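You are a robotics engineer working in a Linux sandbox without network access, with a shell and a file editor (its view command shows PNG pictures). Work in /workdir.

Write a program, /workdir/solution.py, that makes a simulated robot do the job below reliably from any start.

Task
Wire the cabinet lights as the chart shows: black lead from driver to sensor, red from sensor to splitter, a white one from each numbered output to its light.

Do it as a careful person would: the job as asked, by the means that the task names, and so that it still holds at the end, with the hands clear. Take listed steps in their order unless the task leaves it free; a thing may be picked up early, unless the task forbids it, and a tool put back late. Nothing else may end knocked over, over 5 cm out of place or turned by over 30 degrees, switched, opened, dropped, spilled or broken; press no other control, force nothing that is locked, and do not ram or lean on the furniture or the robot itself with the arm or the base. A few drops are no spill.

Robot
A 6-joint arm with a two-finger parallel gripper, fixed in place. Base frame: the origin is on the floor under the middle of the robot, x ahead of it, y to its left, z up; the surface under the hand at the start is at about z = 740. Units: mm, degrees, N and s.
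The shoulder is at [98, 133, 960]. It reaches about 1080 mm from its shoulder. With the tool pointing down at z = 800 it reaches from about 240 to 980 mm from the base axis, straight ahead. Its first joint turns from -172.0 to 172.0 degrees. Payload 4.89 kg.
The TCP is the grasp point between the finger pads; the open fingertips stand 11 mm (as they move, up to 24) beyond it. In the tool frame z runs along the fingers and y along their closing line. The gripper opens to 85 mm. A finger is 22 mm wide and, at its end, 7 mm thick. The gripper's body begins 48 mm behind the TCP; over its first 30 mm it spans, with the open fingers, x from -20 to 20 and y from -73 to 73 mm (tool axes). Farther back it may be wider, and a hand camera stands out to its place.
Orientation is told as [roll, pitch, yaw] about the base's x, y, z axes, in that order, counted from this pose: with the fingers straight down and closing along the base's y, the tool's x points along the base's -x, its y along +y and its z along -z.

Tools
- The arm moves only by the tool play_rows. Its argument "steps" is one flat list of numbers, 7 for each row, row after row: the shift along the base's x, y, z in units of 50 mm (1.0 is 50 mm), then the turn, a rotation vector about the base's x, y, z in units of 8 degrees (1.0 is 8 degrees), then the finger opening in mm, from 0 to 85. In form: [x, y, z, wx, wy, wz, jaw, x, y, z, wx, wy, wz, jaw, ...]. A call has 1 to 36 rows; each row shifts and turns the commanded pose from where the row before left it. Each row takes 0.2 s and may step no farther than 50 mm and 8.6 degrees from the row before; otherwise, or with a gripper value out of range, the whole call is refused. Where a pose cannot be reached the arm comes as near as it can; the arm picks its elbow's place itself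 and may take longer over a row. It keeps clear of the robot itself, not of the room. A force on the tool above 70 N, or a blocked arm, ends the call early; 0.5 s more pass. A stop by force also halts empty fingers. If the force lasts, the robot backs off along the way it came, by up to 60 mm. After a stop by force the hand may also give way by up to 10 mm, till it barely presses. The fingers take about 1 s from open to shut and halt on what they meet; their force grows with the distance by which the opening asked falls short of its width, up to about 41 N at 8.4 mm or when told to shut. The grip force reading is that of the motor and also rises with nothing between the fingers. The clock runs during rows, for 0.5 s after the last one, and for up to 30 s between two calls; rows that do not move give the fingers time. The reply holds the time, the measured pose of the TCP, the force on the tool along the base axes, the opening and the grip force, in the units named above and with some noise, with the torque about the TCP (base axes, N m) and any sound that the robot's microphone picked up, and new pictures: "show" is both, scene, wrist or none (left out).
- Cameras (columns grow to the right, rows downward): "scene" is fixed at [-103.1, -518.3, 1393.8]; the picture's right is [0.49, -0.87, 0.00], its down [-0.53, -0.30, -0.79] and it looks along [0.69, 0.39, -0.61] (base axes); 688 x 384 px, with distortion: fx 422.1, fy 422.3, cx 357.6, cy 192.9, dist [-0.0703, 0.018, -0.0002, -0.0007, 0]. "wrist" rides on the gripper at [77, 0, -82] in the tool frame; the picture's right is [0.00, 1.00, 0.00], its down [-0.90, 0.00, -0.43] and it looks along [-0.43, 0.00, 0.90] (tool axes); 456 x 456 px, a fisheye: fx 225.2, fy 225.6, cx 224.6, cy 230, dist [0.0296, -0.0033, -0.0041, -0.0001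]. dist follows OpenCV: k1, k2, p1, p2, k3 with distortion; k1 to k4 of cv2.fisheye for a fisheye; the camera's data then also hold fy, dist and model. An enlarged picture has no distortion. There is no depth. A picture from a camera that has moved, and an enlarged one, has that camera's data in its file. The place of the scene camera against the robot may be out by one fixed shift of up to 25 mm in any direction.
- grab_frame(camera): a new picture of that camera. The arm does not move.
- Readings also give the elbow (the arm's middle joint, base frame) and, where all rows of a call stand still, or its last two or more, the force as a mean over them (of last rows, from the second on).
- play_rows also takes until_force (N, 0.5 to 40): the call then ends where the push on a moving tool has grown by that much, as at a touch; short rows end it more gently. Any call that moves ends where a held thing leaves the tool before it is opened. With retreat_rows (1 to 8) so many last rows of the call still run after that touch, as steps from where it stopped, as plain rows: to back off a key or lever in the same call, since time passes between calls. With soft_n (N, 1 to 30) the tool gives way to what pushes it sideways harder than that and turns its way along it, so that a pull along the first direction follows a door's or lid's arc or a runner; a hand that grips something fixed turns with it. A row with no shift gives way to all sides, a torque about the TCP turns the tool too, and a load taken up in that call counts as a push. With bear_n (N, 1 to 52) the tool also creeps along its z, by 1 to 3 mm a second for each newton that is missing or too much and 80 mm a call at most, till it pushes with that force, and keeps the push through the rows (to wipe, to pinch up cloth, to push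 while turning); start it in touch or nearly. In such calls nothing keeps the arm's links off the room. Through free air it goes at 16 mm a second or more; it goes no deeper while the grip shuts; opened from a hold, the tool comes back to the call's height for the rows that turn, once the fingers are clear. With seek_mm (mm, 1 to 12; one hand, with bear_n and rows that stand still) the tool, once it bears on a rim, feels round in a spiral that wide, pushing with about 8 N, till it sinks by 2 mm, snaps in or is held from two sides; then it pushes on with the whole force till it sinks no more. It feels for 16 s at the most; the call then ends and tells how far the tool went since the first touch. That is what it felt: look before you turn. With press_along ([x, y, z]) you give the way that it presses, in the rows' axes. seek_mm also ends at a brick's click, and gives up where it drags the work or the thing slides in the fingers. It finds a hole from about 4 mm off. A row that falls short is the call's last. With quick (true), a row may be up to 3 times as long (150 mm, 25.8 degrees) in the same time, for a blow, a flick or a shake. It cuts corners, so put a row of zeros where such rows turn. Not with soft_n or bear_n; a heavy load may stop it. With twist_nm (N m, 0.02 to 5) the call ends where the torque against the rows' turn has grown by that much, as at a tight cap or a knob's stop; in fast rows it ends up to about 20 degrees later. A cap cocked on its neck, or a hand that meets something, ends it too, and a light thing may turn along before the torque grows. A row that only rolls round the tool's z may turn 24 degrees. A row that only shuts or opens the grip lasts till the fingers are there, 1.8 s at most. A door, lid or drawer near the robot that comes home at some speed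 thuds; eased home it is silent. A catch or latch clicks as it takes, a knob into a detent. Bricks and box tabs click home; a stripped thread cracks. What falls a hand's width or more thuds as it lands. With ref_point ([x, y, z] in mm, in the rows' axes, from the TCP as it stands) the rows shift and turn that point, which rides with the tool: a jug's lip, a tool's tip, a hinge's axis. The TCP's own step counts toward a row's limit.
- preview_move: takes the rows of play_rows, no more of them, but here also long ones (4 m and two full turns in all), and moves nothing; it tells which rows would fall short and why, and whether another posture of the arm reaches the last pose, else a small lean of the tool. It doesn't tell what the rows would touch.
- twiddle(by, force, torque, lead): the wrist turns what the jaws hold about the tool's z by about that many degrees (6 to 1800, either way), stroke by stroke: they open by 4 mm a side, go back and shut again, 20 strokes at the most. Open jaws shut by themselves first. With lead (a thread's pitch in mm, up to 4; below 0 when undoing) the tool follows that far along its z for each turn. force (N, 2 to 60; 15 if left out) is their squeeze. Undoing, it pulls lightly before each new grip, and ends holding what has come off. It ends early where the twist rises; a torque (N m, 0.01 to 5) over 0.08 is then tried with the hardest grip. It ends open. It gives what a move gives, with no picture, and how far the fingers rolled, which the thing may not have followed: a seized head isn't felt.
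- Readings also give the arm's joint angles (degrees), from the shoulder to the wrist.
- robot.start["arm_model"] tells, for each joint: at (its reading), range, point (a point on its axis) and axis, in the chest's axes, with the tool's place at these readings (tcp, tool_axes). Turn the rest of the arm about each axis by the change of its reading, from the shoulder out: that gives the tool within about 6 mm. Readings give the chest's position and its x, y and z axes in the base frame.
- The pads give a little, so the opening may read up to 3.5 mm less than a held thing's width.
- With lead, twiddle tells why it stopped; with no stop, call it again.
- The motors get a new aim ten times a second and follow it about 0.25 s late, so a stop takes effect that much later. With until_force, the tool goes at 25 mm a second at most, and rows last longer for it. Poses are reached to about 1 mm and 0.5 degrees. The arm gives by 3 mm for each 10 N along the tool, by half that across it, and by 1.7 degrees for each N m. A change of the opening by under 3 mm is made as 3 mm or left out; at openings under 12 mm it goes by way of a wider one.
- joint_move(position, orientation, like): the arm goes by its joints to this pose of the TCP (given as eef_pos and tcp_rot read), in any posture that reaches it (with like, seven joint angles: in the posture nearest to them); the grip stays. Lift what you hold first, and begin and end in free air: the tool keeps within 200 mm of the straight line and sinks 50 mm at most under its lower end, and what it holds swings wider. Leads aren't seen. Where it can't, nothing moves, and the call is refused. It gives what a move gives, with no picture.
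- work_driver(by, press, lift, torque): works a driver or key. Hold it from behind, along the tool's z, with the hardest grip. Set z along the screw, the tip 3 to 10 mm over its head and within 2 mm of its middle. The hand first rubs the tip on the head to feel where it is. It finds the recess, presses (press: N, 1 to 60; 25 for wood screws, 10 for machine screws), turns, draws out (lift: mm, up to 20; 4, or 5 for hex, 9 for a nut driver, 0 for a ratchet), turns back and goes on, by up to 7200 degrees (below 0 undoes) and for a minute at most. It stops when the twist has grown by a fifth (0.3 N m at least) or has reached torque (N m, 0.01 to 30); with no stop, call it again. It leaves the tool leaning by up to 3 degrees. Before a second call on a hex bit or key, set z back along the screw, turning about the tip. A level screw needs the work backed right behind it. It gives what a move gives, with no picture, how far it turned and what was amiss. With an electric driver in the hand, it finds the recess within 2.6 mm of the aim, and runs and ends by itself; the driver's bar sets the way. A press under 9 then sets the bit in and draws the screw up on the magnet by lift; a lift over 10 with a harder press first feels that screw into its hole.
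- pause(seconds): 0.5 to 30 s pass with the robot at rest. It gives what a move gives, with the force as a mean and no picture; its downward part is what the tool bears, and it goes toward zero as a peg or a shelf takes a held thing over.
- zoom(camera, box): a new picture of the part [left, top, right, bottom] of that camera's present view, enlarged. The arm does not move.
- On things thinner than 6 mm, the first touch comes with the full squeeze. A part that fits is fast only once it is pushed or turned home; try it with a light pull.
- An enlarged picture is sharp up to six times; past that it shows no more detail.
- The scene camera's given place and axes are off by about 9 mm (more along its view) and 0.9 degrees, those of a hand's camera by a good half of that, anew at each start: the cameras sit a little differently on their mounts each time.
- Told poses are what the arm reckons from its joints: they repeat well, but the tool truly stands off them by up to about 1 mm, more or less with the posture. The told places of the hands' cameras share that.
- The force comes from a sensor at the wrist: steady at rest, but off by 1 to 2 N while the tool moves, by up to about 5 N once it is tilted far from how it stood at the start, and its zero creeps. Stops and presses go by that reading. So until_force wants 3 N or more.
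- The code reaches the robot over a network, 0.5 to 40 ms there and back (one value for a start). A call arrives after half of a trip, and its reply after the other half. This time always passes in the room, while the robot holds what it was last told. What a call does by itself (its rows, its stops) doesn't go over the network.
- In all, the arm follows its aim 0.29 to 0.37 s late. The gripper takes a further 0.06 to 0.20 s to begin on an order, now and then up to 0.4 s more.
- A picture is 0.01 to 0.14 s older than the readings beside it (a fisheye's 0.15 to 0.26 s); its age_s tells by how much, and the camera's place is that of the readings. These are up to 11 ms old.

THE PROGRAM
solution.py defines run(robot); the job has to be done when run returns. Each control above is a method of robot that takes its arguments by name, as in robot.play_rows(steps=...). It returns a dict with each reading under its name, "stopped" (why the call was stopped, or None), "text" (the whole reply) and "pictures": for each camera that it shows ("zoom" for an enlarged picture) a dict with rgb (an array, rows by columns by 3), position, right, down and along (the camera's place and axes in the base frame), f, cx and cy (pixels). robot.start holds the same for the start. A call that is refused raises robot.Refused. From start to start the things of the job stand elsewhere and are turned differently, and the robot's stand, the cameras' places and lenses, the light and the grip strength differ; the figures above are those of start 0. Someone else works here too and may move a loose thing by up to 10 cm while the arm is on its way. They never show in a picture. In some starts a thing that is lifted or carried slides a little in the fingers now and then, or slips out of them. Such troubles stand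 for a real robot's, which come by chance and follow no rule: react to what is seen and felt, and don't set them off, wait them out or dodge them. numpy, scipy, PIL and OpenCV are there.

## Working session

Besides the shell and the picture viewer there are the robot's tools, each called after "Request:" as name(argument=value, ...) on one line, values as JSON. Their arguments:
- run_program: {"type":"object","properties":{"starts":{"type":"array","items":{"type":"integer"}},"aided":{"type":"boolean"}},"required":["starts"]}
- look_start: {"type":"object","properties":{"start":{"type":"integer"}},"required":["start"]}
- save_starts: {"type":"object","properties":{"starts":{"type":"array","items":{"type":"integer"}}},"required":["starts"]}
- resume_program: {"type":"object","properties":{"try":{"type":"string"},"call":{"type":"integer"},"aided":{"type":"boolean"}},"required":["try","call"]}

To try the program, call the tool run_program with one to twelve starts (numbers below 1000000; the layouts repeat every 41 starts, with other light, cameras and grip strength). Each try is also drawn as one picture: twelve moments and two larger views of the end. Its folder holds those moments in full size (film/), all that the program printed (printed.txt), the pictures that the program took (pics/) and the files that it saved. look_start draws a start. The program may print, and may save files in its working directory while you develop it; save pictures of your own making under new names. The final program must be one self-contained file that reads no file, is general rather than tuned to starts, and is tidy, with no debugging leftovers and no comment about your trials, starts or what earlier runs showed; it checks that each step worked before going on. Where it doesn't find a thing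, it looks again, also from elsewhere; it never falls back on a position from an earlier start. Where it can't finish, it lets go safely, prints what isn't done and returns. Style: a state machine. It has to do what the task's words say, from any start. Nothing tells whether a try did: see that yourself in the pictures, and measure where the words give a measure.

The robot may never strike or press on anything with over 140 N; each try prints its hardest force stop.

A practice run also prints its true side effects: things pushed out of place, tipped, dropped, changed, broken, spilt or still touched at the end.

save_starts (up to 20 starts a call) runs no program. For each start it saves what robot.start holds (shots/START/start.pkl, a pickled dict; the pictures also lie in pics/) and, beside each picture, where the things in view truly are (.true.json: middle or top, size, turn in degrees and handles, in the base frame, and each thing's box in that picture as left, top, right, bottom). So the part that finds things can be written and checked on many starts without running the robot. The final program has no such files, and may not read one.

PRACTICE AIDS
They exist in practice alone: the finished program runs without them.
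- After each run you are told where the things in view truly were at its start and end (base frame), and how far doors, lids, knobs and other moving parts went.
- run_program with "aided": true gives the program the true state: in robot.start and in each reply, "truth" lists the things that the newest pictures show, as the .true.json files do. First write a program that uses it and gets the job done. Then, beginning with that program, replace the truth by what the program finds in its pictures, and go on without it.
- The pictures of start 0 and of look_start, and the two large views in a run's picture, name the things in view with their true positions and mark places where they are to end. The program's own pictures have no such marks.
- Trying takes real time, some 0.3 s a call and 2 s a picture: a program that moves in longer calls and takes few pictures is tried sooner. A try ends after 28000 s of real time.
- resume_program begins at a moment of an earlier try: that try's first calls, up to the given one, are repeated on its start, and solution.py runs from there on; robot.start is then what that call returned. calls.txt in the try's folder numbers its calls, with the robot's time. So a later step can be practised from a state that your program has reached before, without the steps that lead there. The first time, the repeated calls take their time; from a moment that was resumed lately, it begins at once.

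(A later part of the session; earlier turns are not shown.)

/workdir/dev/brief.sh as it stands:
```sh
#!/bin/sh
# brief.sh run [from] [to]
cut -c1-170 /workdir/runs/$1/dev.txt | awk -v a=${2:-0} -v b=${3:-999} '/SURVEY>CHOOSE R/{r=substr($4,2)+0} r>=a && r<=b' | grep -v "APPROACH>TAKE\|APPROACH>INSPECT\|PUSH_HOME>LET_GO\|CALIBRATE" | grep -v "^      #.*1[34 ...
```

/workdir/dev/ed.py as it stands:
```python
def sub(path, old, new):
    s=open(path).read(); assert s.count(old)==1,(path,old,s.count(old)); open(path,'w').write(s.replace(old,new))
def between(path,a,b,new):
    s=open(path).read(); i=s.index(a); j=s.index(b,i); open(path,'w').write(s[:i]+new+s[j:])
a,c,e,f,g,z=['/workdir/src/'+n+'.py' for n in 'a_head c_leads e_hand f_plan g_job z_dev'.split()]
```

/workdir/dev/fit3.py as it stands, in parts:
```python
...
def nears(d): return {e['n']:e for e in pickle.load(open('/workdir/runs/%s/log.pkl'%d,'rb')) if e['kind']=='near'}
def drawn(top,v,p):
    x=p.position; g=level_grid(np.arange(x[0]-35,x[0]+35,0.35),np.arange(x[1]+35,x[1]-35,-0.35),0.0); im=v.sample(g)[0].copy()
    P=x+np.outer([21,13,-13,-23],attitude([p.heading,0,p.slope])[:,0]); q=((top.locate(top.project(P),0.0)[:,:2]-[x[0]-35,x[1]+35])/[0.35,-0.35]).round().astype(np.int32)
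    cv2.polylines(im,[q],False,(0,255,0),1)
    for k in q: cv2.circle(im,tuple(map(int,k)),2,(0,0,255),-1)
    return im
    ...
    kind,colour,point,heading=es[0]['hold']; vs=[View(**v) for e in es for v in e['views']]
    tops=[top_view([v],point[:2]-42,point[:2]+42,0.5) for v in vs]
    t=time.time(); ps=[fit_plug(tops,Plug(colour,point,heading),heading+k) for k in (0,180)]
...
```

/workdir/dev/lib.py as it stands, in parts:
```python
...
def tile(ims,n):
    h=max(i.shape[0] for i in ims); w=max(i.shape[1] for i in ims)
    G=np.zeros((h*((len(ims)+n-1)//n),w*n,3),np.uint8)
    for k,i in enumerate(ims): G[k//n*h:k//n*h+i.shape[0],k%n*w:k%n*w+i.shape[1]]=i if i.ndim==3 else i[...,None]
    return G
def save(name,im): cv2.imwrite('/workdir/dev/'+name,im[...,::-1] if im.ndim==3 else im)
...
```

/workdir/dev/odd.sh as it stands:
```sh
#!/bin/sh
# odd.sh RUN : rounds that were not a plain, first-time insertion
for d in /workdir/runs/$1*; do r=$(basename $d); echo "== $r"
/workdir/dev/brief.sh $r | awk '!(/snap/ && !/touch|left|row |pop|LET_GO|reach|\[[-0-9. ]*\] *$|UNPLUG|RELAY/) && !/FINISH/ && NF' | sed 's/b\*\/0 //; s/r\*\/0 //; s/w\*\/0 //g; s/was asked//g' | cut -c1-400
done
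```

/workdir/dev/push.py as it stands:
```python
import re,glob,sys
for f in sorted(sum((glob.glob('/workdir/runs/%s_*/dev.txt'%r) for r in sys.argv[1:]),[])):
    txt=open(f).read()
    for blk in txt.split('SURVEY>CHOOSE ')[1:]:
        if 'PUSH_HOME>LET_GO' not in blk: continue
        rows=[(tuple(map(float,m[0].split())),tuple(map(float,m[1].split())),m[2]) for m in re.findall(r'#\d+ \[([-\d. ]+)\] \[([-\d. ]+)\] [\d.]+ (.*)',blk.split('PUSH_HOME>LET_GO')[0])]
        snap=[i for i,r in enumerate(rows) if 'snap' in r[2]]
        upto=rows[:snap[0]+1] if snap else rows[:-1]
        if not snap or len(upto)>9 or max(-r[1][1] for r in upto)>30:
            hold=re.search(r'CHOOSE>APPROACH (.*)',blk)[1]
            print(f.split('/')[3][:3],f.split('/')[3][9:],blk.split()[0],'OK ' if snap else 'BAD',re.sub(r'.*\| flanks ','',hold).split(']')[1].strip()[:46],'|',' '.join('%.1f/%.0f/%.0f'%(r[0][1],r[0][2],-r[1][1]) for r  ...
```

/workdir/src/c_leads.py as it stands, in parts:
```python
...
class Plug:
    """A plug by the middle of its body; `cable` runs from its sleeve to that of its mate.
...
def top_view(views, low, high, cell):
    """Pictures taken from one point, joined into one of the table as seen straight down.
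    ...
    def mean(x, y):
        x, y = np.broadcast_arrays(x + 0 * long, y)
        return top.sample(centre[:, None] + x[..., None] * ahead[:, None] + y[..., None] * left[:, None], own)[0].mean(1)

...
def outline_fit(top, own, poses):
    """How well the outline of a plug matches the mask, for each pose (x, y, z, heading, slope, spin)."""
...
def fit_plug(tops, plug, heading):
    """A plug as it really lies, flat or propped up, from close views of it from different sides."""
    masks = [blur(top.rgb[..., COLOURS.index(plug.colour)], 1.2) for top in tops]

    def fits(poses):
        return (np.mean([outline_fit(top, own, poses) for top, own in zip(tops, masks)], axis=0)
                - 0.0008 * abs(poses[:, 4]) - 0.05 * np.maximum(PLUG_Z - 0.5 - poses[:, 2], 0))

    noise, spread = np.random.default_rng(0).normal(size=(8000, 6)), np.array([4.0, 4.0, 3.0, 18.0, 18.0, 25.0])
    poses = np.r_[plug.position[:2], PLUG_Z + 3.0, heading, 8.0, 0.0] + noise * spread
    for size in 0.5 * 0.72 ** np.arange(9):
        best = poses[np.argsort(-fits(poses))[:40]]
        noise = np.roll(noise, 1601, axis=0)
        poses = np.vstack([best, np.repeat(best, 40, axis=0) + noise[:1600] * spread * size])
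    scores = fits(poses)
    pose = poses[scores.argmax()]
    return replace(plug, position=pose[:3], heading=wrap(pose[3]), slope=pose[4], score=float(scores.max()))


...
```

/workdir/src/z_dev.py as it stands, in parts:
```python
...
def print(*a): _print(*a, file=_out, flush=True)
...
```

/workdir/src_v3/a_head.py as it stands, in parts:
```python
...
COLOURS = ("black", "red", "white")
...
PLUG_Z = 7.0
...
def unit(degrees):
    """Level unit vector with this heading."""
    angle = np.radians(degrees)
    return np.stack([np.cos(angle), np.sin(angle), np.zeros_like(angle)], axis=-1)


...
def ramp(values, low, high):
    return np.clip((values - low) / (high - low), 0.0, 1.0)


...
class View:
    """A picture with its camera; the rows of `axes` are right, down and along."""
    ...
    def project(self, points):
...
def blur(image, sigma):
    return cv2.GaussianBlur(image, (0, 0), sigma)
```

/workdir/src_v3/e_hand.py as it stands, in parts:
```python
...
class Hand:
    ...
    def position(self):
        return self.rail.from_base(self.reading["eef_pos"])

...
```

Request:
run_program(starts=[220,226,227,215,224,208,210,221,191,192,194,195])

```text
start 220: the program ran to its end; ended at 1101 s after 611 calls; force stops 0; side effects: none; picture: runs/026_start220/film.png
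truly, at the start (base frame, mm): black lead middle [463.0, -573.0, 743.0]; black plug middle [589.0, -563.0, 747.0], turned -160.0 degrees; black plug middle [336.0, -584.0, 747.0], turned -162.0 degrees; red lead middle [77.0, -554.0, 743.0]; red plug middle [214.0, -552.0, 747.0], turned -166.0 degrees; red plug middle [-60.0, -557.0, 747.0], turned -158.0 degrees; white lead middle [431.0, -526.0, 742.0]; white plug middle [697.0, -536.0, 747.0], turned -163.0 degrees; white plug middle [164.0, -515.0, 747.0], turned -170.0 degrees; white lead middle [177.0, -591.0, 742.0]; white plug middle [444.0, -592.0, 747.0], turned -161.0 degrees; white plug middle [-90.0, -589.0, 747.0], turned -168.0 degrees; white lead middle [338.0, -461.0, 742.0]; white plug middle [602.0, -425.0, 747.0], turned -134.0 degrees; white plug middle [73.0, -496.0, 747.0], turned -168.0 degrees; white lead middle [136.0, -435.0, 743.0]
truly, at the end (base frame, mm): black lead middle [582.0, -542.0, 771.0]; black plug middle [625.0, -612.0, 777.0], turned -117.0 degrees; black plug middle [545.0, -612.0, 777.0], turned 180.0 degrees; red lead middle [459.0, -538.0, 766.0]; red plug middle [505.0, -612.0, 777.0], turned -89.0 degrees; red plug middle [425.0, -612.0, 777.0], turned 53.0 degrees; white lead middle [269.0, -479.0, 756.0]; white plug middle [372.0, -612.0, 777.0], turned -180.0 degrees; white plug middle [175.0, -612.0, 777.0], turned 43.0 degrees; white lead middle [170.0, -498.0, 753.0]; white plug middle [5.0, -612.0, 777.0], turned 180.0 degrees; white plug middle [300.0, -612.0, 777.0], turned 16.0 degrees; white lead middle [210.0, -484.0, 754.0]; white plug middle [90.0, -612.0, 777.0], turned -71.0 degrees; white plug middle [336.0, -612.0, 777.0], turned 109.0 degrees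; white lead middle [96.0, -505.0, 755.0]
END seated 12 rounds 15 real 1826

start 226: the program ran to its end; ended at 850 s after 512 calls; force stops 0; side effects: none; picture: runs/026_start226/film.png
truly, at the start (base frame, mm): black lead middle [511.0, -589.0, 743.0]; black plug middle [636.0, -570.0, 747.0], turned -157.0 degrees; black plug middle [386.0, -607.0, 747.0], turned -158.0 degrees; red lead middle [120.0, -552.0, 743.0]; red plug middle [256.0, -540.0, 747.0], turned -162.0 degrees; red plug middle [-16.0, -564.0, 747.0], turned -154.0 degrees; white lead middle [413.0, -512.0, 742.0]; white plug middle [679.0, -512.0, 747.0], turned -161.0 degrees; white plug middle [146.0, -513.0, 747.0], turned -167.0 degrees; white lead middle [336.0, -480.0, 742.0]; white plug middle [603.0, -473.0, 747.0], turned -158.0 degrees; white plug middle [70.0, -486.0, 747.0], turned -133.0 degrees; white lead middle [518.0, -450.0, 742.0]; white plug middle [785.0, -445.0, 747.0], turned -160.0 degrees; white plug middle [252.0, -455.0, 747.0], turned -166.0 degrees; white lead middle [144.0, -472.0, 742.0]
truly, at the end (base frame, mm): black lead middle [631.0, -542.0, 771.0]; black plug middle [675.0, -612.0, 777.0], turned -105.0 degrees; black plug middle [595.0, -612.0, 777.0], turned 180.0 degrees; red lead middle [512.0, -539.0, 761.0]; red plug middle [555.0, -612.0, 777.0], turned 160.0 degrees; red plug middle [475.0, -611.0, 776.0], turned -180.0 degrees; white lead middle [208.0, -492.0, 755.0]; white plug middle [350.0, -612.0, 777.0], turned -180.0 degrees; white plug middle [55.0, -611.0, 777.0], turned 92.0 degrees; white lead middle [317.0, -479.0, 756.0]; white plug middle [225.0, -612.0, 777.0], turned -4.0 degrees; white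 plug middle [422.0, -612.0, 777.0], turned 0.0 degrees; white lead middle [259.0, -485.0, 756.0]; white plug middle [140.0, -612.0, 777.0], turned -72.0 degrees; white plug middle [386.0, -612.0, 777.0], turned 0.0 degrees; white lead middle [145.0, -507.0, 758.0]
END seated 12 rounds 14 real 1546

start 227: the program ran to its end; ended at 896 s after 523 calls; force stops 0; side effects: none; picture: runs/026_start227/film.png
truly, at the start (base frame, mm): black lead middle [547.0, -620.0, 743.0]; black plug middle [673.0, -607.0, 747.0], turned -159.0 degrees; black plug middle [421.0, -632.0, 747.0], turned -161.0 degrees; red lead middle [176.0, -599.0, 743.0]; red plug middle [312.0, -587.0, 747.0], turned -161.0 degrees; red plug middle [40.0, -612.0, 747.0], turned -153.0 degrees; white lead middle [497.0, -548.0, 742.0]; white plug middle [763.0, -533.0, 747.0], turned -160.0 degrees; white plug middle [232.0, -563.0, 747.0], turned -170.0 degrees; white lead middle [367.0, -534.0, 743.0]; white plug middle [631.0, -569.0, 747.0], turned 96.0 degrees; white plug middle [102.0, -510.0, 747.0], turned -139.0 degrees; white lead middle [427.0, -527.0, 743.0]; white plug middle [691.0, -508.0, 747.0], turned -158.0 degrees; white plug middle [163.0, -545.0, 747.0], turned 175.0 degrees; white lead middle [320.0, -460.0, 742.0]
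truly, at the end (base frame, mm): black lead middle [682.0, -592.0, 767.0]; black plug middle [725.0, -662.0, 777.0], turned 0.0 degrees; black plug middle [645.0, -661.0, 776.0], turned 180.0 degrees; red lead middle [559.0, -588.0, 766.0]; red plug middle [525.0, -662.0, 777.0], turned -104.0 degrees; red plug middle [605.0, -662.0, 777.0], turned 60.0 degrees; white lead middle [366.0, -529.0, 757.0]; white plug middle [275.0, -662.0, 777.0], turned -91.0 degrees; white plug middle [472.0, -662.0, 777.0], turned 0.0 degrees; white lead middle [193.0, -553.0, 756.0]; white plug middle [364.0, -662.0, 777.0], turned -180.0 degrees; white plug middle [20.0, -662.0, 777.0], turned 71.0 degrees; white lead middle [313.0, -535.0, 756.0]; white plug middle [190.0, -662.0, 777.0], turned -43.0 degrees; white plug middle [436.0, -662.0, 777.0], turned 0.0 degrees; white lead middle [256.0, -543.0, 756.0]
END seated 12 rounds 13 real 1528

start 215: the program ran to its end; ended at 910 s after 530 calls; force stops 0; side effects: none; picture: runs/026_start215/film.png
truly, at the start (base frame, mm): black lead middle [689.0, -528.0, 743.0]; black plug middle [816.0, -536.0, 747.0], turned -168.0 degrees; black plug middle [563.0, -520.0, 747.0], turned -170.0 degrees; red lead middle [235.0, -543.0, 747.0]; red plug middle [371.0, -526.0, 747.0], turned -174.0 degrees; red plug middle [100.0, -560.0, 749.0], turned -104.0 degrees; white lead middle [480.0, -475.0, 742.0]; white plug middle [747.0, -476.0, 747.0], turned -85.0 degrees; white plug middle [213.0, -475.0, 747.0], turned -34.0 degrees; white lead middle [227.0, -550.0, 742.0]; white plug middle [494.0, -548.0, 747.0], turned -162.0 degrees; white plug middle [-39.0, -551.0, 747.0], turned -167.0 degrees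; white lead middle [377.0, -512.0, 742.0]; white plug middle [643.0, -536.0, 747.0], turned -165.0 degrees; white plug middle [111.0, -489.0, 747.0], turned -172.0 degrees; white lead middle [412.0, -382.0, 742.0]
truly, at the end (base frame, mm): black lead middle [681.0, -493.0, 768.0]; black plug middle [725.0, -562.0, 777.0], turned -8.0 degrees; black plug middle [645.0, -562.0, 777.0], turned 59.0 degrees; red lead middle [558.0, -488.0, 766.0]; red plug middle [605.0, -562.0, 777.0], turned 106.0 degrees; red plug middle [525.0, -562.0, 777.0], turned 60.0 degrees; white lead middle [261.0, -443.0, 757.0]; white plug middle [400.0, -561.0, 777.0], turned -180.0 degrees; white plug middle [105.0, -562.0, 777.0], turned 65.0 degrees; white lead middle [312.0, -439.0, 752.0]; white plug middle [436.0, -562.0, 777.0], turned -89.0 degrees; white plug middle [190.0, -562.0, 777.0], turned -2.0 degrees; white lead middle [193.0, -452.0, 756.0]; white plug middle [364.0, -562.0, 777.0], turned -179.0 degrees; white plug middle [20.0, -562.0, 777.0], turned 1.0 degrees; white lead middle [375.0, -430.0, 755.0]
END seated 12 rounds 13 real 1608

start 224: the program ran to its end; ended at 950 s after 549 calls; force stops 0; side effects: none; picture: runs/026_start224/film.png
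truly, at the start (base frame, mm): black lead middle [633.0, -574.0, 743.0]; black plug middle [757.0, -602.0, 747.0], turned -177.0 degrees; black plug middle [509.0, -546.0, 747.0], turned 177.0 degrees; red lead middle [319.0, -522.0, 743.0]; red plug middle [455.0, -501.0, 747.0], turned -158.0 degrees; red plug middle [184.0, -544.0, 747.0], turned -150.0 degrees; white lead middle [513.0, -558.0, 743.0]; white plug middle [778.0, -532.0, 747.0], turned -172.0 degrees; white plug middle [248.0, -584.0, 747.0], turned 162.0 degrees; white lead middle [331.0, -602.0, 742.0]; white plug middle [598.0, -591.0, 747.0], turned -159.0 degrees; white plug middle [65.0, -612.0, 747.0], turned -165.0 degrees; white lead middle [592.0, -504.0, 742.0]; white plug middle [851.0, -569.0, 747.0], turned -115.0 degrees; white plug middle [334.0, -438.0, 747.0], turned 126.0 degrees; white lead middle [291.0, -437.0, 742.0]
truly, at the end (base frame, mm): black lead middle [731.0, -543.0, 769.0]; black plug middle [695.0, -612.0, 777.0], turned -125.0 degrees; black plug middle [775.0, -612.0, 777.0], turned -179.0 degrees; red lead middle [608.0, -538.0, 766.0]; red plug middle [655.0, -612.0, 777.0], turned -75.0 degrees; red plug middle [575.0, -612.0, 777.0], turned 130.0 degrees; white lead middle [309.0, -492.0, 753.0]; white plug middle [450.0, -612.0, 777.0], turned -103.0 degrees; white plug middle [155.0, -612.0, 777.0], turned 11.0 degrees; white lead middle [362.0, -485.0, 754.0]; white plug middle [240.0, -612.0, 777.0], turned -4.0 degrees; white plug middle [486.0, -612.0, 777.0], turned 0.0 degrees; white lead middle [417.0, -479.0, 756.0]; white plug middle [325.0, -612.0, 777.0], turned 76.0 degrees; white plug middle [522.0, -612.0, 777.0], turned 0.0 degrees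; white lead middle [246.0, -510.0, 756.0]
END seated 12 rounds 16 real 1697

start 208: the program ran to its end; ended at 1005 s after 571 calls; force stops 0; side effects: none; picture: runs/026_start208/film.png
truly, at the start (base frame, mm): black lead middle [795.0, -130.0, 743.0]; black plug middle [894.0, -51.0, 747.0], turned -127.0 degrees; black plug middle [696.0, -209.0, 747.0], turned -128.0 degrees; red lead middle [510.0, -389.0, 744.0]; red plug middle [613.0, -302.0, 747.0], turned 174.0 degrees; red plug middle [405.0, -475.0, 747.0], turned -117.0 degrees; white lead middle [688.0, -310.0, 742.0]; white plug middle [868.0, -114.0, 747.0], turned -113.0 degrees; white plug middle [508.0, -507.0, 747.0], turned -119.0 degrees; white lead middle [488.0, -391.0, 742.0]; white plug middle [640.0, -175.0, 747.0], turned -115.0 degrees; white plug middle [336.0, -606.0, 747.0], turned -116.0 degrees; white lead middle [618.0, -176.0, 742.0]; white plug middle [814.0, 5.0, 747.0], turned -118.0 degrees; white plug middle [422.0, -357.0, 747.0], turned -125.0 degrees; white lead middle [483.0, -247.0, 742.0]
truly, at the end (base frame, mm): black lead middle [794.0, -114.0, 769.0]; black plug middle [874.0, -132.0, 777.0], turned 71.0 degrees; black plug middle [818.0, -188.0, 776.0], turned -135.0 degrees; red lead middle [713.0, -191.0, 766.0]; red plug middle [733.0, -273.0, 776.0], turned 127.0 degrees; red plug middle [790.0, -217.0, 777.0], turned -12.0 degrees; white lead middle [469.0, -374.0, 756.0]; white plug middle [436.0, -570.0, 776.0], turned -135.0 degrees; white plug middle [645.0, -362.0, 776.0], turned -135.0 degrees; white lead middle [422.0, -429.0, 756.0]; white plug middle [619.0, -387.0, 777.0], turned -135.0 degrees; white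 plug middle [376.0, -630.0, 777.0], turned 117.0 degrees; white lead middle [527.0, -292.0, 757.0]; white plug middle [556.0, -450.0, 777.0], turned -36.0 degrees; white plug middle [696.0, -311.0, 777.0], turned 45.0 degrees; white lead middle [500.0, -328.0, 756.0]
END seated 12 rounds 16 real 1735

start 210: the program ran to its end; ended at 881 s after 526 calls; force stops 0; side effects: none; picture: runs/026_start210/film.png
truly, at the start (base frame, mm): black lead middle [544.0, -626.0, 743.0]; black plug middle [668.0, -600.0, 747.0], turned -153.0 degrees; black plug middle [420.0, -652.0, 747.0], turned -155.0 degrees; red lead middle [172.0, -597.0, 743.0]; red plug middle [309.0, -589.0, 747.0], turned -162.0 degrees; red plug middle [36.0, -606.0, 747.0], turned -154.0 degrees; white lead middle [432.0, -556.0, 743.0]; white plug middle [696.0, -539.0, 747.0], turned -162.0 degrees; white plug middle [169.0, -577.0, 747.0], turned -168.0 degrees; white lead middle [352.0, -549.0, 744.0]; white plug middle [613.0, -565.0, 747.0], turned 167.0 degrees; white plug middle [89.0, -572.0, 747.0], turned 174.0 degrees; white lead middle [550.0, -482.0, 742.0]; white plug middle [816.0, -459.0, 747.0], turned -156.0 degrees; white plug middle [285.0, -506.0, 747.0], turned -162.0 degrees; white lead middle [247.0, -468.0, 742.0]
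truly, at the end (base frame, mm): black lead middle [681.0, -593.0, 769.0]; black plug middle [725.0, -662.0, 777.0], turned -6.0 degrees; black plug middle [645.0, -661.0, 777.0], turned -79.0 degrees; red lead middle [558.0, -588.0, 765.0]; red plug middle [525.0, -661.0, 776.0], turned -81.0 degrees; red plug middle [605.0, -662.0, 777.0], turned -103.0 degrees; white lead middle [322.0, -535.0, 756.0]; white plug middle [436.0, -662.0, 777.0], turned 180.0 degrees; white plug middle [190.0, -661.0, 777.0], turned 88.0 degrees; white lead middle [194.0, -553.0, 756.0]; white plug middle [364.0, -661.0, 777.0], turned -180.0 degrees; white plug middle [20.0, -662.0, 777.0], turned 99.0 degrees; white lead middle [366.0, -528.0, 756.0]; white plug middle [275.0, -662.0, 777.0], turned -73.0 degrees; white plug middle [472.0, -661.0, 776.0], turned 0.0 degrees; white lead middle [259.0, -543.0, 755.0]
END seated 12 rounds 13 real 1577

start 221: the program ran to its end; ended at 870 s after 514 calls; force stops 0; side effects: none; picture: runs/026_start221/film.png
truly, at the start (base frame, mm): black lead middle [684.0, -514.0, 743.0]; black plug middle [811.0, -509.0, 747.0], turned -163.0 degrees; black plug middle [557.0, -518.0, 747.0], turned -165.0 degrees; red lead middle [239.0, -538.0, 743.0]; red plug middle [375.0, -534.0, 747.0], turned -167.0 degrees; red plug middle [103.0, -546.0, 747.0], turned -159.0 degrees; white lead middle [481.0, -487.0, 742.0]; white plug middle [744.0, -437.0, 747.0], turned -131.0 degrees; white plug middle [222.0, -551.0, 747.0], turned -149.0 degrees; white lead middle [384.0, -421.0, 742.0]; white plug middle [650.0, -447.0, 747.0], turned -145.0 degrees; white plug middle [119.0, -390.0, 747.0], turned -169.0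 degrees; white lead middle [554.0, -393.0, 742.0]; white plug middle [820.0, -386.0, 747.0], turned -160.0 degrees; white plug middle [287.0, -400.0, 747.0], turned -166.0 degrees; white lead middle [334.0, -361.0, 742.0]
truly, at the end (base frame, mm): black lead middle [682.0, -492.0, 767.0]; black plug middle [645.0, -561.0, 776.0], turned 0.0 degrees; black plug middle [725.0, -562.0, 777.0], turned 20.0 degrees; red lead middle [558.0, -488.0, 765.0]; red plug middle [605.0, -562.0, 777.0], turned -4.0 degrees; red plug middle [525.0, -562.0, 777.0], turned 84.0 degrees; white lead middle [366.0, -429.0, 757.0]; white plug middle [275.0, -562.0, 777.0], turned -44.0 degrees; white plug middle [472.0, -562.0, 777.0], turned 0.0 degrees; white lead middle [187.0, -453.0, 756.0]; white plug middle [364.0, -562.0, 777.0], turned -180.0 degrees; white plug middle [20.0, -562.0, 777.0], turned 1.0 degrees; white lead middle [314.0, -435.0, 755.0]; white plug middle [190.0, -562.0, 777.0], turned -58.0 degrees; white plug middle [436.0, -562.0, 777.0], turned 0.0 degrees; white lead middle [256.0, -443.0, 756.0]
END seated 12 rounds 13 real 1439

start 191: the program ran to its end; ended at 883 s after 516 calls; force stops 0; side effects: none; picture: runs/026_start191/film.png
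truly, at the start (base frame, mm): black lead middle [557.0, -491.0, 744.0]; black plug middle [680.0, -459.0, 747.0], turned -167.0 degrees; black plug middle [437.0, -529.0, 747.0], turned -159.0 degrees; red lead middle [181.0, -541.0, 743.0]; red plug middle [317.0, -521.0, 747.0], turned -158.0 degrees; red plug middle [46.0, -561.0, 747.0], turned -150.0 degrees; white lead middle [589.0, -515.0, 742.0]; white plug middle [854.0, -550.0, 747.0], turned -168.0 degrees; white plug middle [325.0, -480.0, 747.0], turned -177.0 degrees; white lead middle [256.0, -444.0, 742.0]; white plug middle [523.0, -446.0, 747.0], turned -161.0 degrees; white plug middle [-11.0, -442.0, 747.0], turned -168.0 degrees; white lead middle [551.0, -421.0, 742.0]; white plug middle [816.0, -454.0, 747.0], turned -38.0 degrees; white plug middle [286.0, -389.0, 747.0], turned -95.0 degrees; white lead middle [385.0, -384.0, 742.0]
truly, at the end (base frame, mm): black lead middle [681.0, -492.0, 771.0]; black plug middle [645.0, -562.0, 777.0], turned 0.0 degrees; black plug middle [725.0, -562.0, 777.0], turned -11.0 degrees; red lead middle [561.0, -488.0, 765.0]; red plug middle [605.0, -562.0, 777.0], turned 58.0 degrees; red plug middle [525.0, -562.0, 777.0], turned -180.0 degrees; white lead middle [366.0, -429.0, 757.0]; white plug middle [275.0, -562.0, 777.0], turned 2.0 degrees; white plug middle [472.0, -562.0, 777.0], turned 0.0 degrees; white lead middle [188.0, -453.0, 755.0]; white plug middle [364.0, -562.0, 777.0], turned -180.0 degrees; white plug middle [20.0, -562.0, 777.0], turned 1.0 degrees; white lead middle [308.0, -434.0, 755.0]; white plug middle [190.0, -562.0, 777.0], turned -64.0 degrees; white plug middle [436.0, -562.0, 777.0], turned 0.0 degrees; white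 lead middle [249.0, -442.0, 756.0]
END seated 12 rounds 13 real 1461

start 192: the program ran to its end; ended at 913 s after 515 calls; force stops 0; side effects: none; picture: runs/026_start192/film.png
truly, at the start (base frame, mm): black lead middle [575.0, -577.0, 744.0]; black plug middle [699.0, -597.0, 747.0], turned 114.0 degrees; black plug middle [452.0, -544.0, 747.0], turned 162.0 degrees; red lead middle [268.0, -512.0, 743.0]; red plug middle [404.0, -498.0, 747.0], turned -160.0 degrees; red plug middle [132.0, -528.0, 747.0], turned -152.0 degrees; white lead middle [486.0, -559.0, 743.0]; white plug middle [747.0, -511.0, 747.0], turned -148.0 degrees; white plug middle [223.0, -587.0, 747.0], turned 144.0 degrees; white lead middle [324.0, -575.0, 745.0]; white plug middle [590.0, -604.0, 747.0], turned 86.0 degrees; white plug middle [57.0, -550.0, 747.0], turned -95.0 degrees; white lead middle [530.0, -504.0, 742.0]; white plug middle [793.0, -460.0, 747.0], turned -151.0 degrees; white plug middle [267.0, -548.0, 747.0], turned -158.0 degrees; white lead middle [244.0, -446.0, 742.0]
truly, at the end (base frame, mm): black lead middle [680.0, -543.0, 768.0]; black plug middle [645.0, -612.0, 777.0], turned -72.0 degrees; black plug middle [725.0, -612.0, 777.0], turned 85.0 degrees; red lead middle [559.0, -538.0, 767.0]; red plug middle [605.0, -612.0, 777.0], turned -73.0 degrees; red plug middle [525.0, -612.0, 777.0], turned 12.0 degrees; white lead middle [258.0, -492.0, 753.0]; white plug middle [400.0, -612.0, 777.0], turned -90.0 degrees; white plug middle [105.0, -612.0, 777.0], turned 53.0 degrees; white lead middle [194.0, -503.0, 754.0]; white plug middle [364.0, -612.0, 777.0], turned -31.0 degrees; white plug middle [20.0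, -612.0, 777.0], turned 0.0 degrees; white lead middle [369.0, -479.0, 756.0]; white plug middle [275.0, -611.0, 776.0], turned -86.0 degrees; white plug middle [472.0, -612.0, 777.0], turned 0.0 degrees; white lead middle [318.0, -485.0, 756.0]
END seated 12 rounds 13 real 1585

start 194: the program ran to its end; ended at 851 s after 511 calls; force stops 0; side effects: none; picture: runs/026_start194/film.png
truly, at the start (base frame, mm): black lead middle [683.0, 478.0, 743.0]; black plug middle [692.0, 605.0, 747.0], turned -66.0 degrees; black plug middle [677.0, 351.0, 747.0], turned -70.0 degrees; red lead middle [617.0, 176.0, 743.0]; red plug middle [595.0, 311.0, 747.0], turned -68.0 degrees; red plug middle [640.0, 41.0, 747.0], turned -59.0 degrees; white lead middle [704.0, 430.0, 742.0]; white plug middle [695.0, 697.0, 747.0], turned -71.0 degrees; white plug middle [711.0, 164.0, 747.0], turned -76.0 degrees; white lead middle [586.0, 221.0, 743.0]; white plug middle [567.0, 483.0, 747.0], turned -101.0 degrees; white plug middle [611.0, -41.0, 747.0], turned -69.0 degrees; white lead middle [548.0, 343.0, 743.0]; white plug middle [516.0, 607.0, 747.0], turned -63.0 degrees; white plug middle [600.0, 83.0, 751.0], turned 164.0 degrees; white lead middle [528.0, 204.0, 742.0]
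truly, at the end (base frame, mm): black lead middle [643.0, 580.0, 769.0]; black plug middle [712.0, 545.0, 777.0], turned -6.0 degrees; black plug middle [712.0, 625.0, 777.0], turned 57.0 degrees; red lead middle [637.0, 461.0, 768.0]; red plug middle [712.0, 505.0, 777.0], turned 76.0 degrees; red plug middle [712.0, 425.0, 777.0], turned -90.0 degrees; white lead middle [581.0, 272.0, 755.0]; white plug middle [712.0, 175.0, 777.0], turned 91.0 degrees; white plug middle [712.0, 372.0, 777.0], turned 90.0 degrees; white lead middle [604.0, 90.0, 755.0]; white plug middle [712.0, -80.0, 777.0], turned 72.0 degrees; white plug middle [712.0, 264.0, 777.0], turned 90.0 degrees; white lead middle [584.0, 208.0, 756.0]; white plug middle [712.0, 90.0, 777.0], turned 5.0 degrees; white plug middle [712.0, 336.0, 777.0], turned 90.0 degrees; white lead middle [592.0, 155.0, 754.0]
END seated 12 rounds 13 real 1451

start 195: the program ran to its end; ended at 884 s after 517 calls; force stops 0; side effects: none; picture: runs/026_start195/film.png
truly, at the start (base frame, mm): black lead middle [720.0, -589.0, 745.0]; black plug middle [846.0, -606.0, 747.0], turned 116.0 degrees; black plug middle [595.0, -571.0, 747.0], turned -175.0 degrees; red lead middle [360.0, -634.0, 743.0]; red plug middle [497.0, -625.0, 747.0], turned -166.0 degrees; red plug middle [224.0, -645.0, 747.0], turned -155.0 degrees; white lead middle [552.0, -616.0, 742.0]; white plug middle [811.0, -573.0, 747.0], turned -162.0 degrees; white plug middle [294.0, -665.0, 747.0], turned -166.0 degrees; white lead middle [377.0, -544.0, 742.0]; white plug middle [643.0, -530.0, 747.0], turned -158.0 degrees; white plug middle [111.0, -561.0, 747.0], turned -178.0 degrees; white lead middle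 [454.0, -600.0, 743.0]; white plug middle [716.0, -639.0, 747.0], turned 134.0 degrees; white plug middle [190.0, -602.0, 747.0], turned -176.0 degrees; white lead middle [424.0, -464.0, 742.0]
truly, at the end (base frame, mm): black lead middle [732.0, -592.0, 769.0]; black plug middle [695.0, -661.0, 776.0], turned 0.0 degrees; black plug middle [775.0, -662.0, 777.0], turned -179.0 degrees; red lead middle [608.0, -588.0, 767.0]; red plug middle [655.0, -662.0, 777.0], turned -43.0 degrees; red plug middle [575.0, -662.0, 777.0], turned -7.0 degrees; white lead middle [240.0, -553.0, 755.0]; white plug middle [70.0, -662.0, 777.0], turned -40.0 degrees; white plug middle [414.0, -662.0, 777.0], turned 0.0 degrees; white lead middle [358.0, -534.0, 756.0]; white plug middle [240.0, -662.0, 777.0], turned -58.0 degrees; white plug middle [486.0, -662.0, 777.0], turned 0.0 degrees; white lead middle [306.0, -542.0, 754.0]; white plug middle [450.0, -662.0, 777.0], turned -135.0 degrees; white plug middle [155.0, -662.0, 777.0], turned 115.0 degrees; white lead middle [417.0, -529.0, 755.0]
END seated 12 rounds 13 real 1536
```

```bash
cd /workdir; dev/odd.sh 026 | cut -c1-330 | grep -v "^== .*$" -B1 --no-group-separator; sed -i 's/upto\[3:12\]/upto[3:16]/; s/len(upto)>9/len(upto)>10/' dev/push.py; python dev/push.py 026 | cut -c1-230; python - <<'E'
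import re,glob,numpy as np
R=np.array([list(map(float,m)) for f in glob.glob('/workdir/runs/026_*/dev.txt') for m in re.findall(r'INSPECT>\w+ z([-\d.]+) h\S+ s([-\d]+) ([-\d.]+)/([-\d.]+)',open(f).read())])
print(len(R)); print('z',np.histogram(R[:,0],[0,6,6.5,7,7.5,8,8.5,9,10,11,12,14,20])[0]); print('slope',np.histogram(R[:,1],[-40,-15,-10,-6,-3,-1,2,4,7,10,15,25,60])[0]); print('score',np.sort(R[:,2])[:12],'gap',np.sort(R[:,2]-R[:,3]).round(2)[:12])
E
```

```text
== 026_start208
#169 265s R5 w0.56/108 w0.88/124 w0.78/119 w0.86/123 ; light 4 RELAY | ends w [525. -8.] h1 c3.2 j36 g9.0 a0,-6 (90, 0, -12) ; INSPECT>TAKE z6.5 h12 s16 0.47/0.38 j36 g9.0 a0 (90, 0, -12) ; TAKE>LET_GO w0.0 z36.1
#269 442s R8 w0.74/117 w0.77/24 w0.79/120 ; light 3 RELAY | ends w [522. -11.] h4 c2.9 j36 g9.0 a0,-3 (90, 0, -12) ; INSPECT>TAKE z7.7 h9 s3 0.53/0.46 j36 g9.0 a0 (90, 0, -12) ; TAKE>HOIST w26.2 z31.9 ; HOIST>LAY exp [215, -200] hang [-180, -12, -15] ; LAY>LET_GO ; #304 [ 634.2 -139.9 35. ] [ 0.8 -1.8 4. ] 26.2 21: touch 
#312 534s R9 w0.67/91 w0.78/22 w0.70/115 ; light 3 | flanks w [ 260. -158.] h9 c2.1 j26 g5.5 a-2,0 ; INSPECT>SURVEY z10.1 h15 s-6 0.65/0.74 j26 g5.5 a-2
== 026_start220
#166 265s R5 w0.77/120 w0.93/126 w0.79/119 w0.74/116 ; light 4 RELAY | flanks w [716. -35.] h0 c2.4 j20 g1.5 a0,0 (0, 10, -25) ; INSPECT>TAKE z7.3 h-0 s1 0.69/0.50 j20 g1.5 a-6 (0, 10, -25) ; TAKE>HOIST w14.0 z30.9 ; HOIST>LAY exp [315, -200] hang [90, 0, -60] ; LAY>LET_GO
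#261 460s R7 w0.92/91 w0.86/45 w0.71/11 w0.89/100 ; output 4 | flanks w [ 260. -188.] h154 c2.1 j26 g5.5 a-2,0 ; INSPECT>TAKE z9.6 h154 s-3 0.81/0.65 j26 g5.5 a-2 ; TAKE>SWING w14.0 z29.7
== 026_start224
#165 260s R5 w0.76/119 w0.58/19 w0.76/118 w0.79/52 ; light 4 RELAY | ends w [712. -12.] h2 c2.9 j36 g9.0 a0,-6 (90, 0, 0) ; INSPECT>TAKE z6.8 h3 s8 0.78/0.65 j36 g9.0 a0 (90, 0, 0) ; #172 [710.6 -18. 33.4] [-0. -0.4 0.9] 35.9 13: touch  ; TAKE>HOIST w26.0 z35.4 ; HOIST>LAY exp [270, -170] hang [165, -12, -15] ; LAY>LET_GO
#258 447s R7 w0.58/13 w0.91/19 w0.68/2 w0.75/7 ; CHOOSE>SURVEY LOOK none
#263 454s R8 w0.79/30 w0.89/90 w0.68/0 w0.75/13 ; CHOOSE>SURVEY LOOK none
== 026_start226
#135 207s R4 r0.87/122 w0.83/112 w0.79/119 w0.90/112 w0.81/121 ; splitter in | flanks r [ 294. -121.] h62 c2.1 j26 g5.5 a-2,0 ; INSPECT>TAKE z17.0 h68 s39 0.71/0.58 j26 g2.0 a-2 (0, 0, -22) ; TAKE>LET_GO w18.7 z36.4
026 195 R2 OK  h36 c2.1 j26 g5.5 a-2,0 | -26.2/54/9 -25.5/55/15 -24.7/55/21 -23.9/55/27 -20.6/56/29 -20.1/56/33
026 210 R6 OK  h176 c0.9 j26 g5.5 a-2,0 | -29.7/55/11 -28.7/55/18 -27.6/55/25 -26.6/56/30 -24.0/56/31 -23.7/56/41 -19.8/56/37
026 210 R8 OK  h161 c2.1 j26 g5.5 a-2,0 | -21.6/54/2 -20.3/54/6 -19.3/54/12 -18.5/54/18 -15.9/55/22 -15.1/55/28 -14.1/55/34
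026 220 R7 BAD h154 c2.1 j26 g5.5 a-2,0 | -19.6/57/0 -16.9/58/2 -16.8/58/10 -16.5/58/19 -30.4/58/-0 -30.7/53/-0 -19.7/54/0 -17.0/53/2 -16.8/54/10 -16.6/54/19 -30.3/54/0 -30.7/62/-0 -19.7/62/0
026 221 R2 OK  h34 c2.1 j26 g5.5 a-2,0 | -31.0/54/7 -29.9/54/12 -28.9/54/17 -28.2/54/23 -25.0/54/26 -24.1/54/30
151
z [ 0  0 17 18 44 31 19  7  8  2  3  2]
slope [  0   0   0   5   8 119   9   0   4   1   2   3]
score [0.44 0.47 0.53 0.57 0.58 0.59 0.63 0.64 0.65 0.65 0.69 0.69] gap [-0.09  0.07  0.07  0.08  0.09  0.1   0.1   0.11  0.11  0.11  0.11  0.12]
```

```bash
cd /workdir; dev/brief.sh 026_start226 5 5 | cut -c1-300;  dev/brief.sh 026_start220 8 8 | cut -c1-300; dev/brief.sh 026_start224 9 11 | cut -c1-300; awk '/SURVEY>CHOOSE R7 /,/SURVEY>CHOOSE R8 /' runs/026_start220/dev.txt | grep "^      #" | awk '{gsub(/[][]/," "); printf "%s/%s/%.0f ", $3,$4,-$6}'; echo; python - <<'E'
exec(open('dev/ed.py').read())
sub(c,'''    masks = [blur(top.rgb[..., COLOURS.index(plug.colour)], 1.2) for top in tops]
''','''    masks = [blur(top.rgb[..., COLOURS.index(plug.colour)] + 0.5 * (1 - top.rgb[..., 3]), 1.2) for top in tops]
''')
E
cd dev; sed -i 's/point\[:2\]-42,point\[:2\]+42/point[:2]-48,point[:2]+48/' fit3.py; python fit3.py 026_start220:7 026_start226:4 026_start226:5 026_start208:5 026_start208:8 026_start208:9 026_start210:6 026_start195:2 026_start221:2 | cut -c1-170
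```

```text
#151 234s R5 b*/0 r0.93/126 w0.83/123 w0.80/120 w0.81/120 w0.89/125 ; splitter in | flanks r [ 295. -118.] h30 c4.0 j26 g1.0 a-8,0 (0, 18, 0) ; INSPECT>TAKE z13.5 h30 s7 0.87/0.62 j26 g2.0 a-8 (0, 0, -12) ; TAKE>SWING w14.4 z33.2 ; #171 [199.6 -25.8 56.4] [ 6.5 -17.5 5.1] 14.0 snap 

#314 552s R8 b*/0 r*/0 w0.71/2 w0.93/90 w0.85/2 w0.91/79 ; output 4 | flanks w [ 269. -192.] h162 c2.1 j20 g2.0 a-8,0 ; INSPECT>TAKE z7.5 h162 s-0 0.86/0.69 j20 g2.0 a-8 ; TAKE>SWING w14.0 z25.8 ; #333 [361.1 -21.5 56.3] [ 1.3 -9.2 1.7] 14.0 snap 

#268 462s R9 b*/0 r*/0 w0.88/27 w0.81/15 w0.56/1 w0.74/108 ; output 4 | flanks w [ 304. -157.] h148 c2.1 j26 g5.5 a-2,0 ; INSPECT>TAKE z10.6 h149 s2 0.70/0.59 j26 g5.5 a-2 ; TAKE>SWING w14.4 z30.5 ; #288 [361.1 -15.1 57.1] [ 0.8 -14.4 3. ] 14.1 snap 
#298 507s R10 b*/0 r*/0 w*/0 w0.57/18 w0.91/12 w0.62/7 ; light 3 | flanks w [528. -41.] h5 c0.9 j26 g1.5 a-2,0 (0, 10, 0) ; INSPECT>TAKE z7.4 h5 s1 0.84/0.69 j26 g1.5 a-2 (0, 10, 0) ; TAKE>HOIST w14.4 z29.6 ; HOIST>LAY exp [200, -215] hang [90, 0, -30] ; #342 [620.3 -14.7 59.6] [ 0.9 -12.9 2.7] 14.1
#352 606s R11 b*/0 r*/0 w*/0 w0.92/79 w0.73/30 w0.95/30 ; output 3 | flanks w [ 223. -178.] h155 c0.4 j26 g2.0 a-2,0 ; INSPECT>TAKE z7.3 h155 s-0 0.86/0.70 j26 g2.0 a-2 ; TAKE>SWING w14.1 z26.3 ; #372 [325.3 -14.6 56.5] [ 2.3 -12.4 2.2] 14.1 snap 
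-40.1/59.8/0 -30.3/57.7/0 -30.3/57.7/0 -19.6/57.3/0 -16.9/57.5/2 -16.8/57.6/10 -16.5/57.8/19 -30.4/57.6/-0 -30.7/53.4/-0 -19.7/53.7/0 -17./53.4/2 -16.8/53.5/10 -16.6/53.6/19 -30.3/54./0 -30.7/61.8/-0 -19.7/61.6/0 -17./60.8/2 -14.7/60.8/4 -12.8/60.8/7 -11.7/60.8/12 -10.2/60.9/16 -10.1/60.9/25 -10./60.9/35 -10./61./45 -9.9/61./55 -69.8/60.7/-0 
026_start220:7 [ 259.9 -188.3    7. ] 154 [([260.8, -187.9, 9.6], 154, -3, 0.81), ([260.9, -188.0, 9.6], -25, -1, 0.65)] 0.6s [[380.0, -126.0, 224.0], [332.0, -221.0, 195
026_start226:4 [ 293.8 -120.7    7. ] 62 [([294.8, -121.7, 17.0], 68, 39, 0.71), ([294.9, -121.3, 16.3], -112, -40, 0.58)] 0.6s [[351.0, -239.0, 218.0], [257.0, -189.0, 1
026_start226:5 [ 294.8 -118.3    7. ] 30 [([295.3, -118.3, 13.5], 30, 7, 0.87), ([295.2, -118.3, 13.5], -150, -8, 0.62)] 0.6s [[199.0, -117.0, 211.0], [251.0, -209.0, 180
026_start208:5 [525.5  -7.7   7. ] 1 [([525.4, -8.0, 6.5], 13, 17, 0.42), ([525.3, -8.8, 6.6], -160, -27, 0.32)] 0.6s [[414.0, -129.0, 208.0], [520.0, -126.0, 177.0]]
026_start208:8 [522.  -11.2   7. ] 4 [([521.2, -10.5, 7.6], 8, 2, 0.52), ([521.3, -10.9, 8.8], -166, -6, 0.39)] 0.6s [[417.0, -134.0, 209.0], [523.0, -128.0, 177.0]]
026_start208:9 [ 260.2 -157.6    7. ] 9 [([261.6, -157.2, 10.1], 15, -6, 0.65), ([260.8, -157.3, 11.1], -166, 1, 0.74)] 0.6s [[166.0, -59.0, 223.0], [183.0, -162.0, 193.0
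026_start210:6 [ 262.1 -134.7    7. ] 176 [([264.5, -134.2, 13.9], 177, 25, 0.76), ([262.3, -133.1, 10.5], -11, -19, 0.58)] 0.6s [[330.0, -244.0, 211.0], [337.0, -139.0, 
026_start195:2 [ 155.8 -105.3    7. ] 36 [([157.9, -106.1, 13.3], 39, 14, 0.75), ([158.1, -105.8, 13.2], -139, -19, 0.52)] 0.6s [[148.0, -240.0, 228.0], [87.0, -155.0, 19
026_start221:2 [ 143.  -124.7    7. ] 34 [([146.1, -124.5, 11.8], 38, 20, 0.74), ([146.2, -124.4, 11.8], -141, -21, 0.56)] 0.6s [[136.0, -257.0, 217.0], [77.0, -169.0, 18
```

View /workdir/dev/v.png

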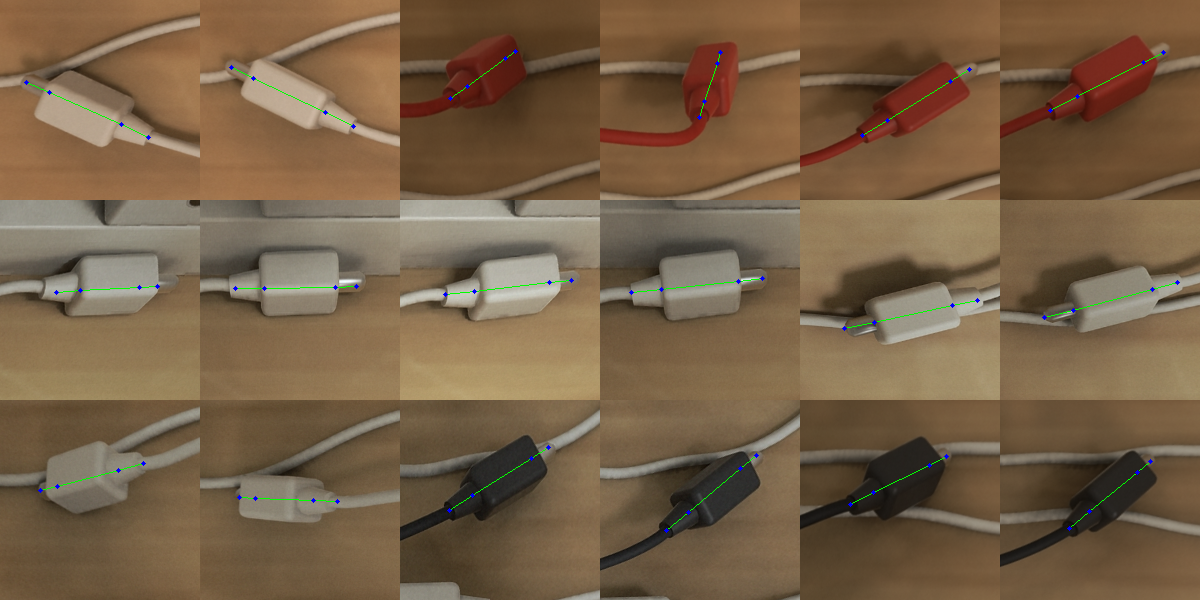

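```bash
cd /workdir; python - <<'E'
exec(open('dev/ed.py').read())
sub(c,'''        return (np.mean([outline_fit(top, own, poses) for top, own in zip(tops, masks)], axis=0)
                - 0.0008 * abs(poses[:, 4]) - 0.05 * np.maximum(PLUG_Z - 0.5 - poses[:, 2], 0))
''','''        unlikely = (0.04 * ramp(abs(poses[:, 4]), 0.0, 10.0) + 0.03 * ramp(poses[:, 2] - PLUG_Z, 0.0, 1.5)
                    + 0.05 * np.maximum(PLUG_Z + 0.15 * abs(poses[:, 4]) - poses[:, 2], 0.0))
        return np.mean([outline_fit(top, own, poses) for top, own in zip(tops, masks)], axis=0) - unlikely
''')
E
cd dev; cat > fitall.py <<'E'
from fit3 import *
import os,re
R=[]
for d in sorted(glob.glob('/workdir/runs/%s_*'%sys.argv[1])):
    d=os.path.basename(d); txt=open('/workdir/runs/%s/dev.txt'%d).read()
    old={int(b.split()[0][1:]):re.search(r'INSPECT>\w+ (z\S+ h\S+ s\S+ \S+)',b) for b in txt.split('SURVEY>CHOOSE ')[1:]}
    for n,e in nears(d).items():
        kind,colour,point,heading=e['hold']; tops=[top_view([View(**v)],point[:2]-48,point[:2]+48,0.5) for v in e['views']]
        p=fit_plug(tops,Plug(colour,point,heading),heading); R.append((p.position[2],p.slope,p.score))
        o=old[n][1].split()
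        if abs(p.slope)>4 or abs(float(o[2][1:]))>4 or p.score<0.6: print(d[9:],n,colour,old[n][1],'-> z%.1f h%.0f s%.0f %.2f'%(p.position[2],p.heading,p.slope,p.score),flush=True)
R=np.array(R); print('z',np.histogram(R[:,0],[0,6,6.5,7,7.5,8,8.5,9,10,11,12,14,20])[0]); print('slope',np.histogram(R[:,1],[-40,-15,-10,-6,-3,-1,2,4,7,10,15,25,60])[0])
E
python fitall.py 026
```

```text
195 2 black z13.3 h39 s14 0.75/0.52 -> z13.0 h39 s14 0.69
195 10 white z10.2 h176 s7 0.69/0.58 -> z9.9 h176 s5 0.64
208 4 red z18.1 h67 s42 0.69/0.58 -> z18.3 h67 s42 0.65
208 5 white z6.5 h12 s16 0.47/0.38 -> z7.0 h1 s0 0.41
208 8 white z7.7 h9 s3 0.53/0.46 -> z7.0 h6 s0 0.52
208 9 white z10.1 h15 s-6 0.65/0.74 -> z10.4 h16 s0 0.61
210 2 black z8.7 h-3 s-3 0.44/0.27 -> z7.0 h-3 s0 0.42
210 6 white z13.9 h177 s25 0.76/0.58 -> z13.9 h177 s26 0.71
215 2 black z7.5 h8 s0 0.57/0.35 -> z7.0 h7 s0 0.56
215 10 white z9.3 h-176 s-5 0.83/0.69 -> z9.1 h-175 s-3 0.79
220 2 black z6.8 h13 s1 0.59/0.33 -> z7.0 h13 s-0 0.58
221 2 black z11.8 h38 s20 0.74/0.56 -> z11.9 h38 s21 0.69
221 8 white z11.3 h169 s-6 0.73/0.61 -> z10.9 h170 s-4 0.69
224 2 black z7.8 h-6 s0 0.58/0.35 -> z7.4 h-6 s0 0.57
224 5 white z6.8 h3 s8 0.78/0.65 -> z7.0 h-1 s0 0.64
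226 4 red z17.0 h68 s39 0.71/0.58 -> z16.9 h68 s40 0.67
226 5 red z13.5 h30 s7 0.87/0.62 -> z13.6 h30 s5 0.82
227 2 black z10.1 h33 s8 0.77/0.56 -> z10.2 h33 s7 0.72
z [ 0  0  4 86 31  5  4  7  8  1  3  2]
slope [  0   0   0   2   3 138   0   3   0   1   1   3]
```

```bash
cd /workdir/dev; cat > t6.py <<'E'
from fit3 import *
ims=[]
for d,n in (('026_start210',2),('026_start215',2),('026_start220',2)):
    e=nears(d)[n]; kind,colour,point,heading=e['hold']; vs=[View(**v) for v in e['views']]; tops=[top_view([v],point[:2]-48,point[:2]+48,0.5) for v in vs]
    p=fit_plug(tops,Plug(colour,point,heading),heading)
    for t,v in zip(tops,vs): ims+=[drawn(t,v,p),(t.rgb[26:166,26:166,:3]*255).astype(np.uint8).repeat(10,0).repeat(10,1)[::7,::7]]
save('v.png',tile(ims,4))
S=[]
for d in ('026_start224','026_start220','026_start208'):
    for n,e in nears(d).items():
        kind,colour,point,heading=e['hold']; q=point-40*unit(heading)
        tops=[top_view([View(**v)],point[:2]-48,point[:2]+48,0.5) for v in e['views']]
        for t in tops:
            c=t.project(point); cv2.circle(t.rgb,tuple(int(k) for k in c),40,(0,0,0,1),-1)
        S.append(fit_plug(tops,Plug(colour,q,heading),heading).score)
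print(np.sort(S).round(2)[-15:])
E
python t6.py
```

```text
[0.14 0.15 0.15 0.15 0.15 0.15 0.15 0.15 0.16 0.17 0.19 0.2  0.21 0.23
 0.3 ]
```

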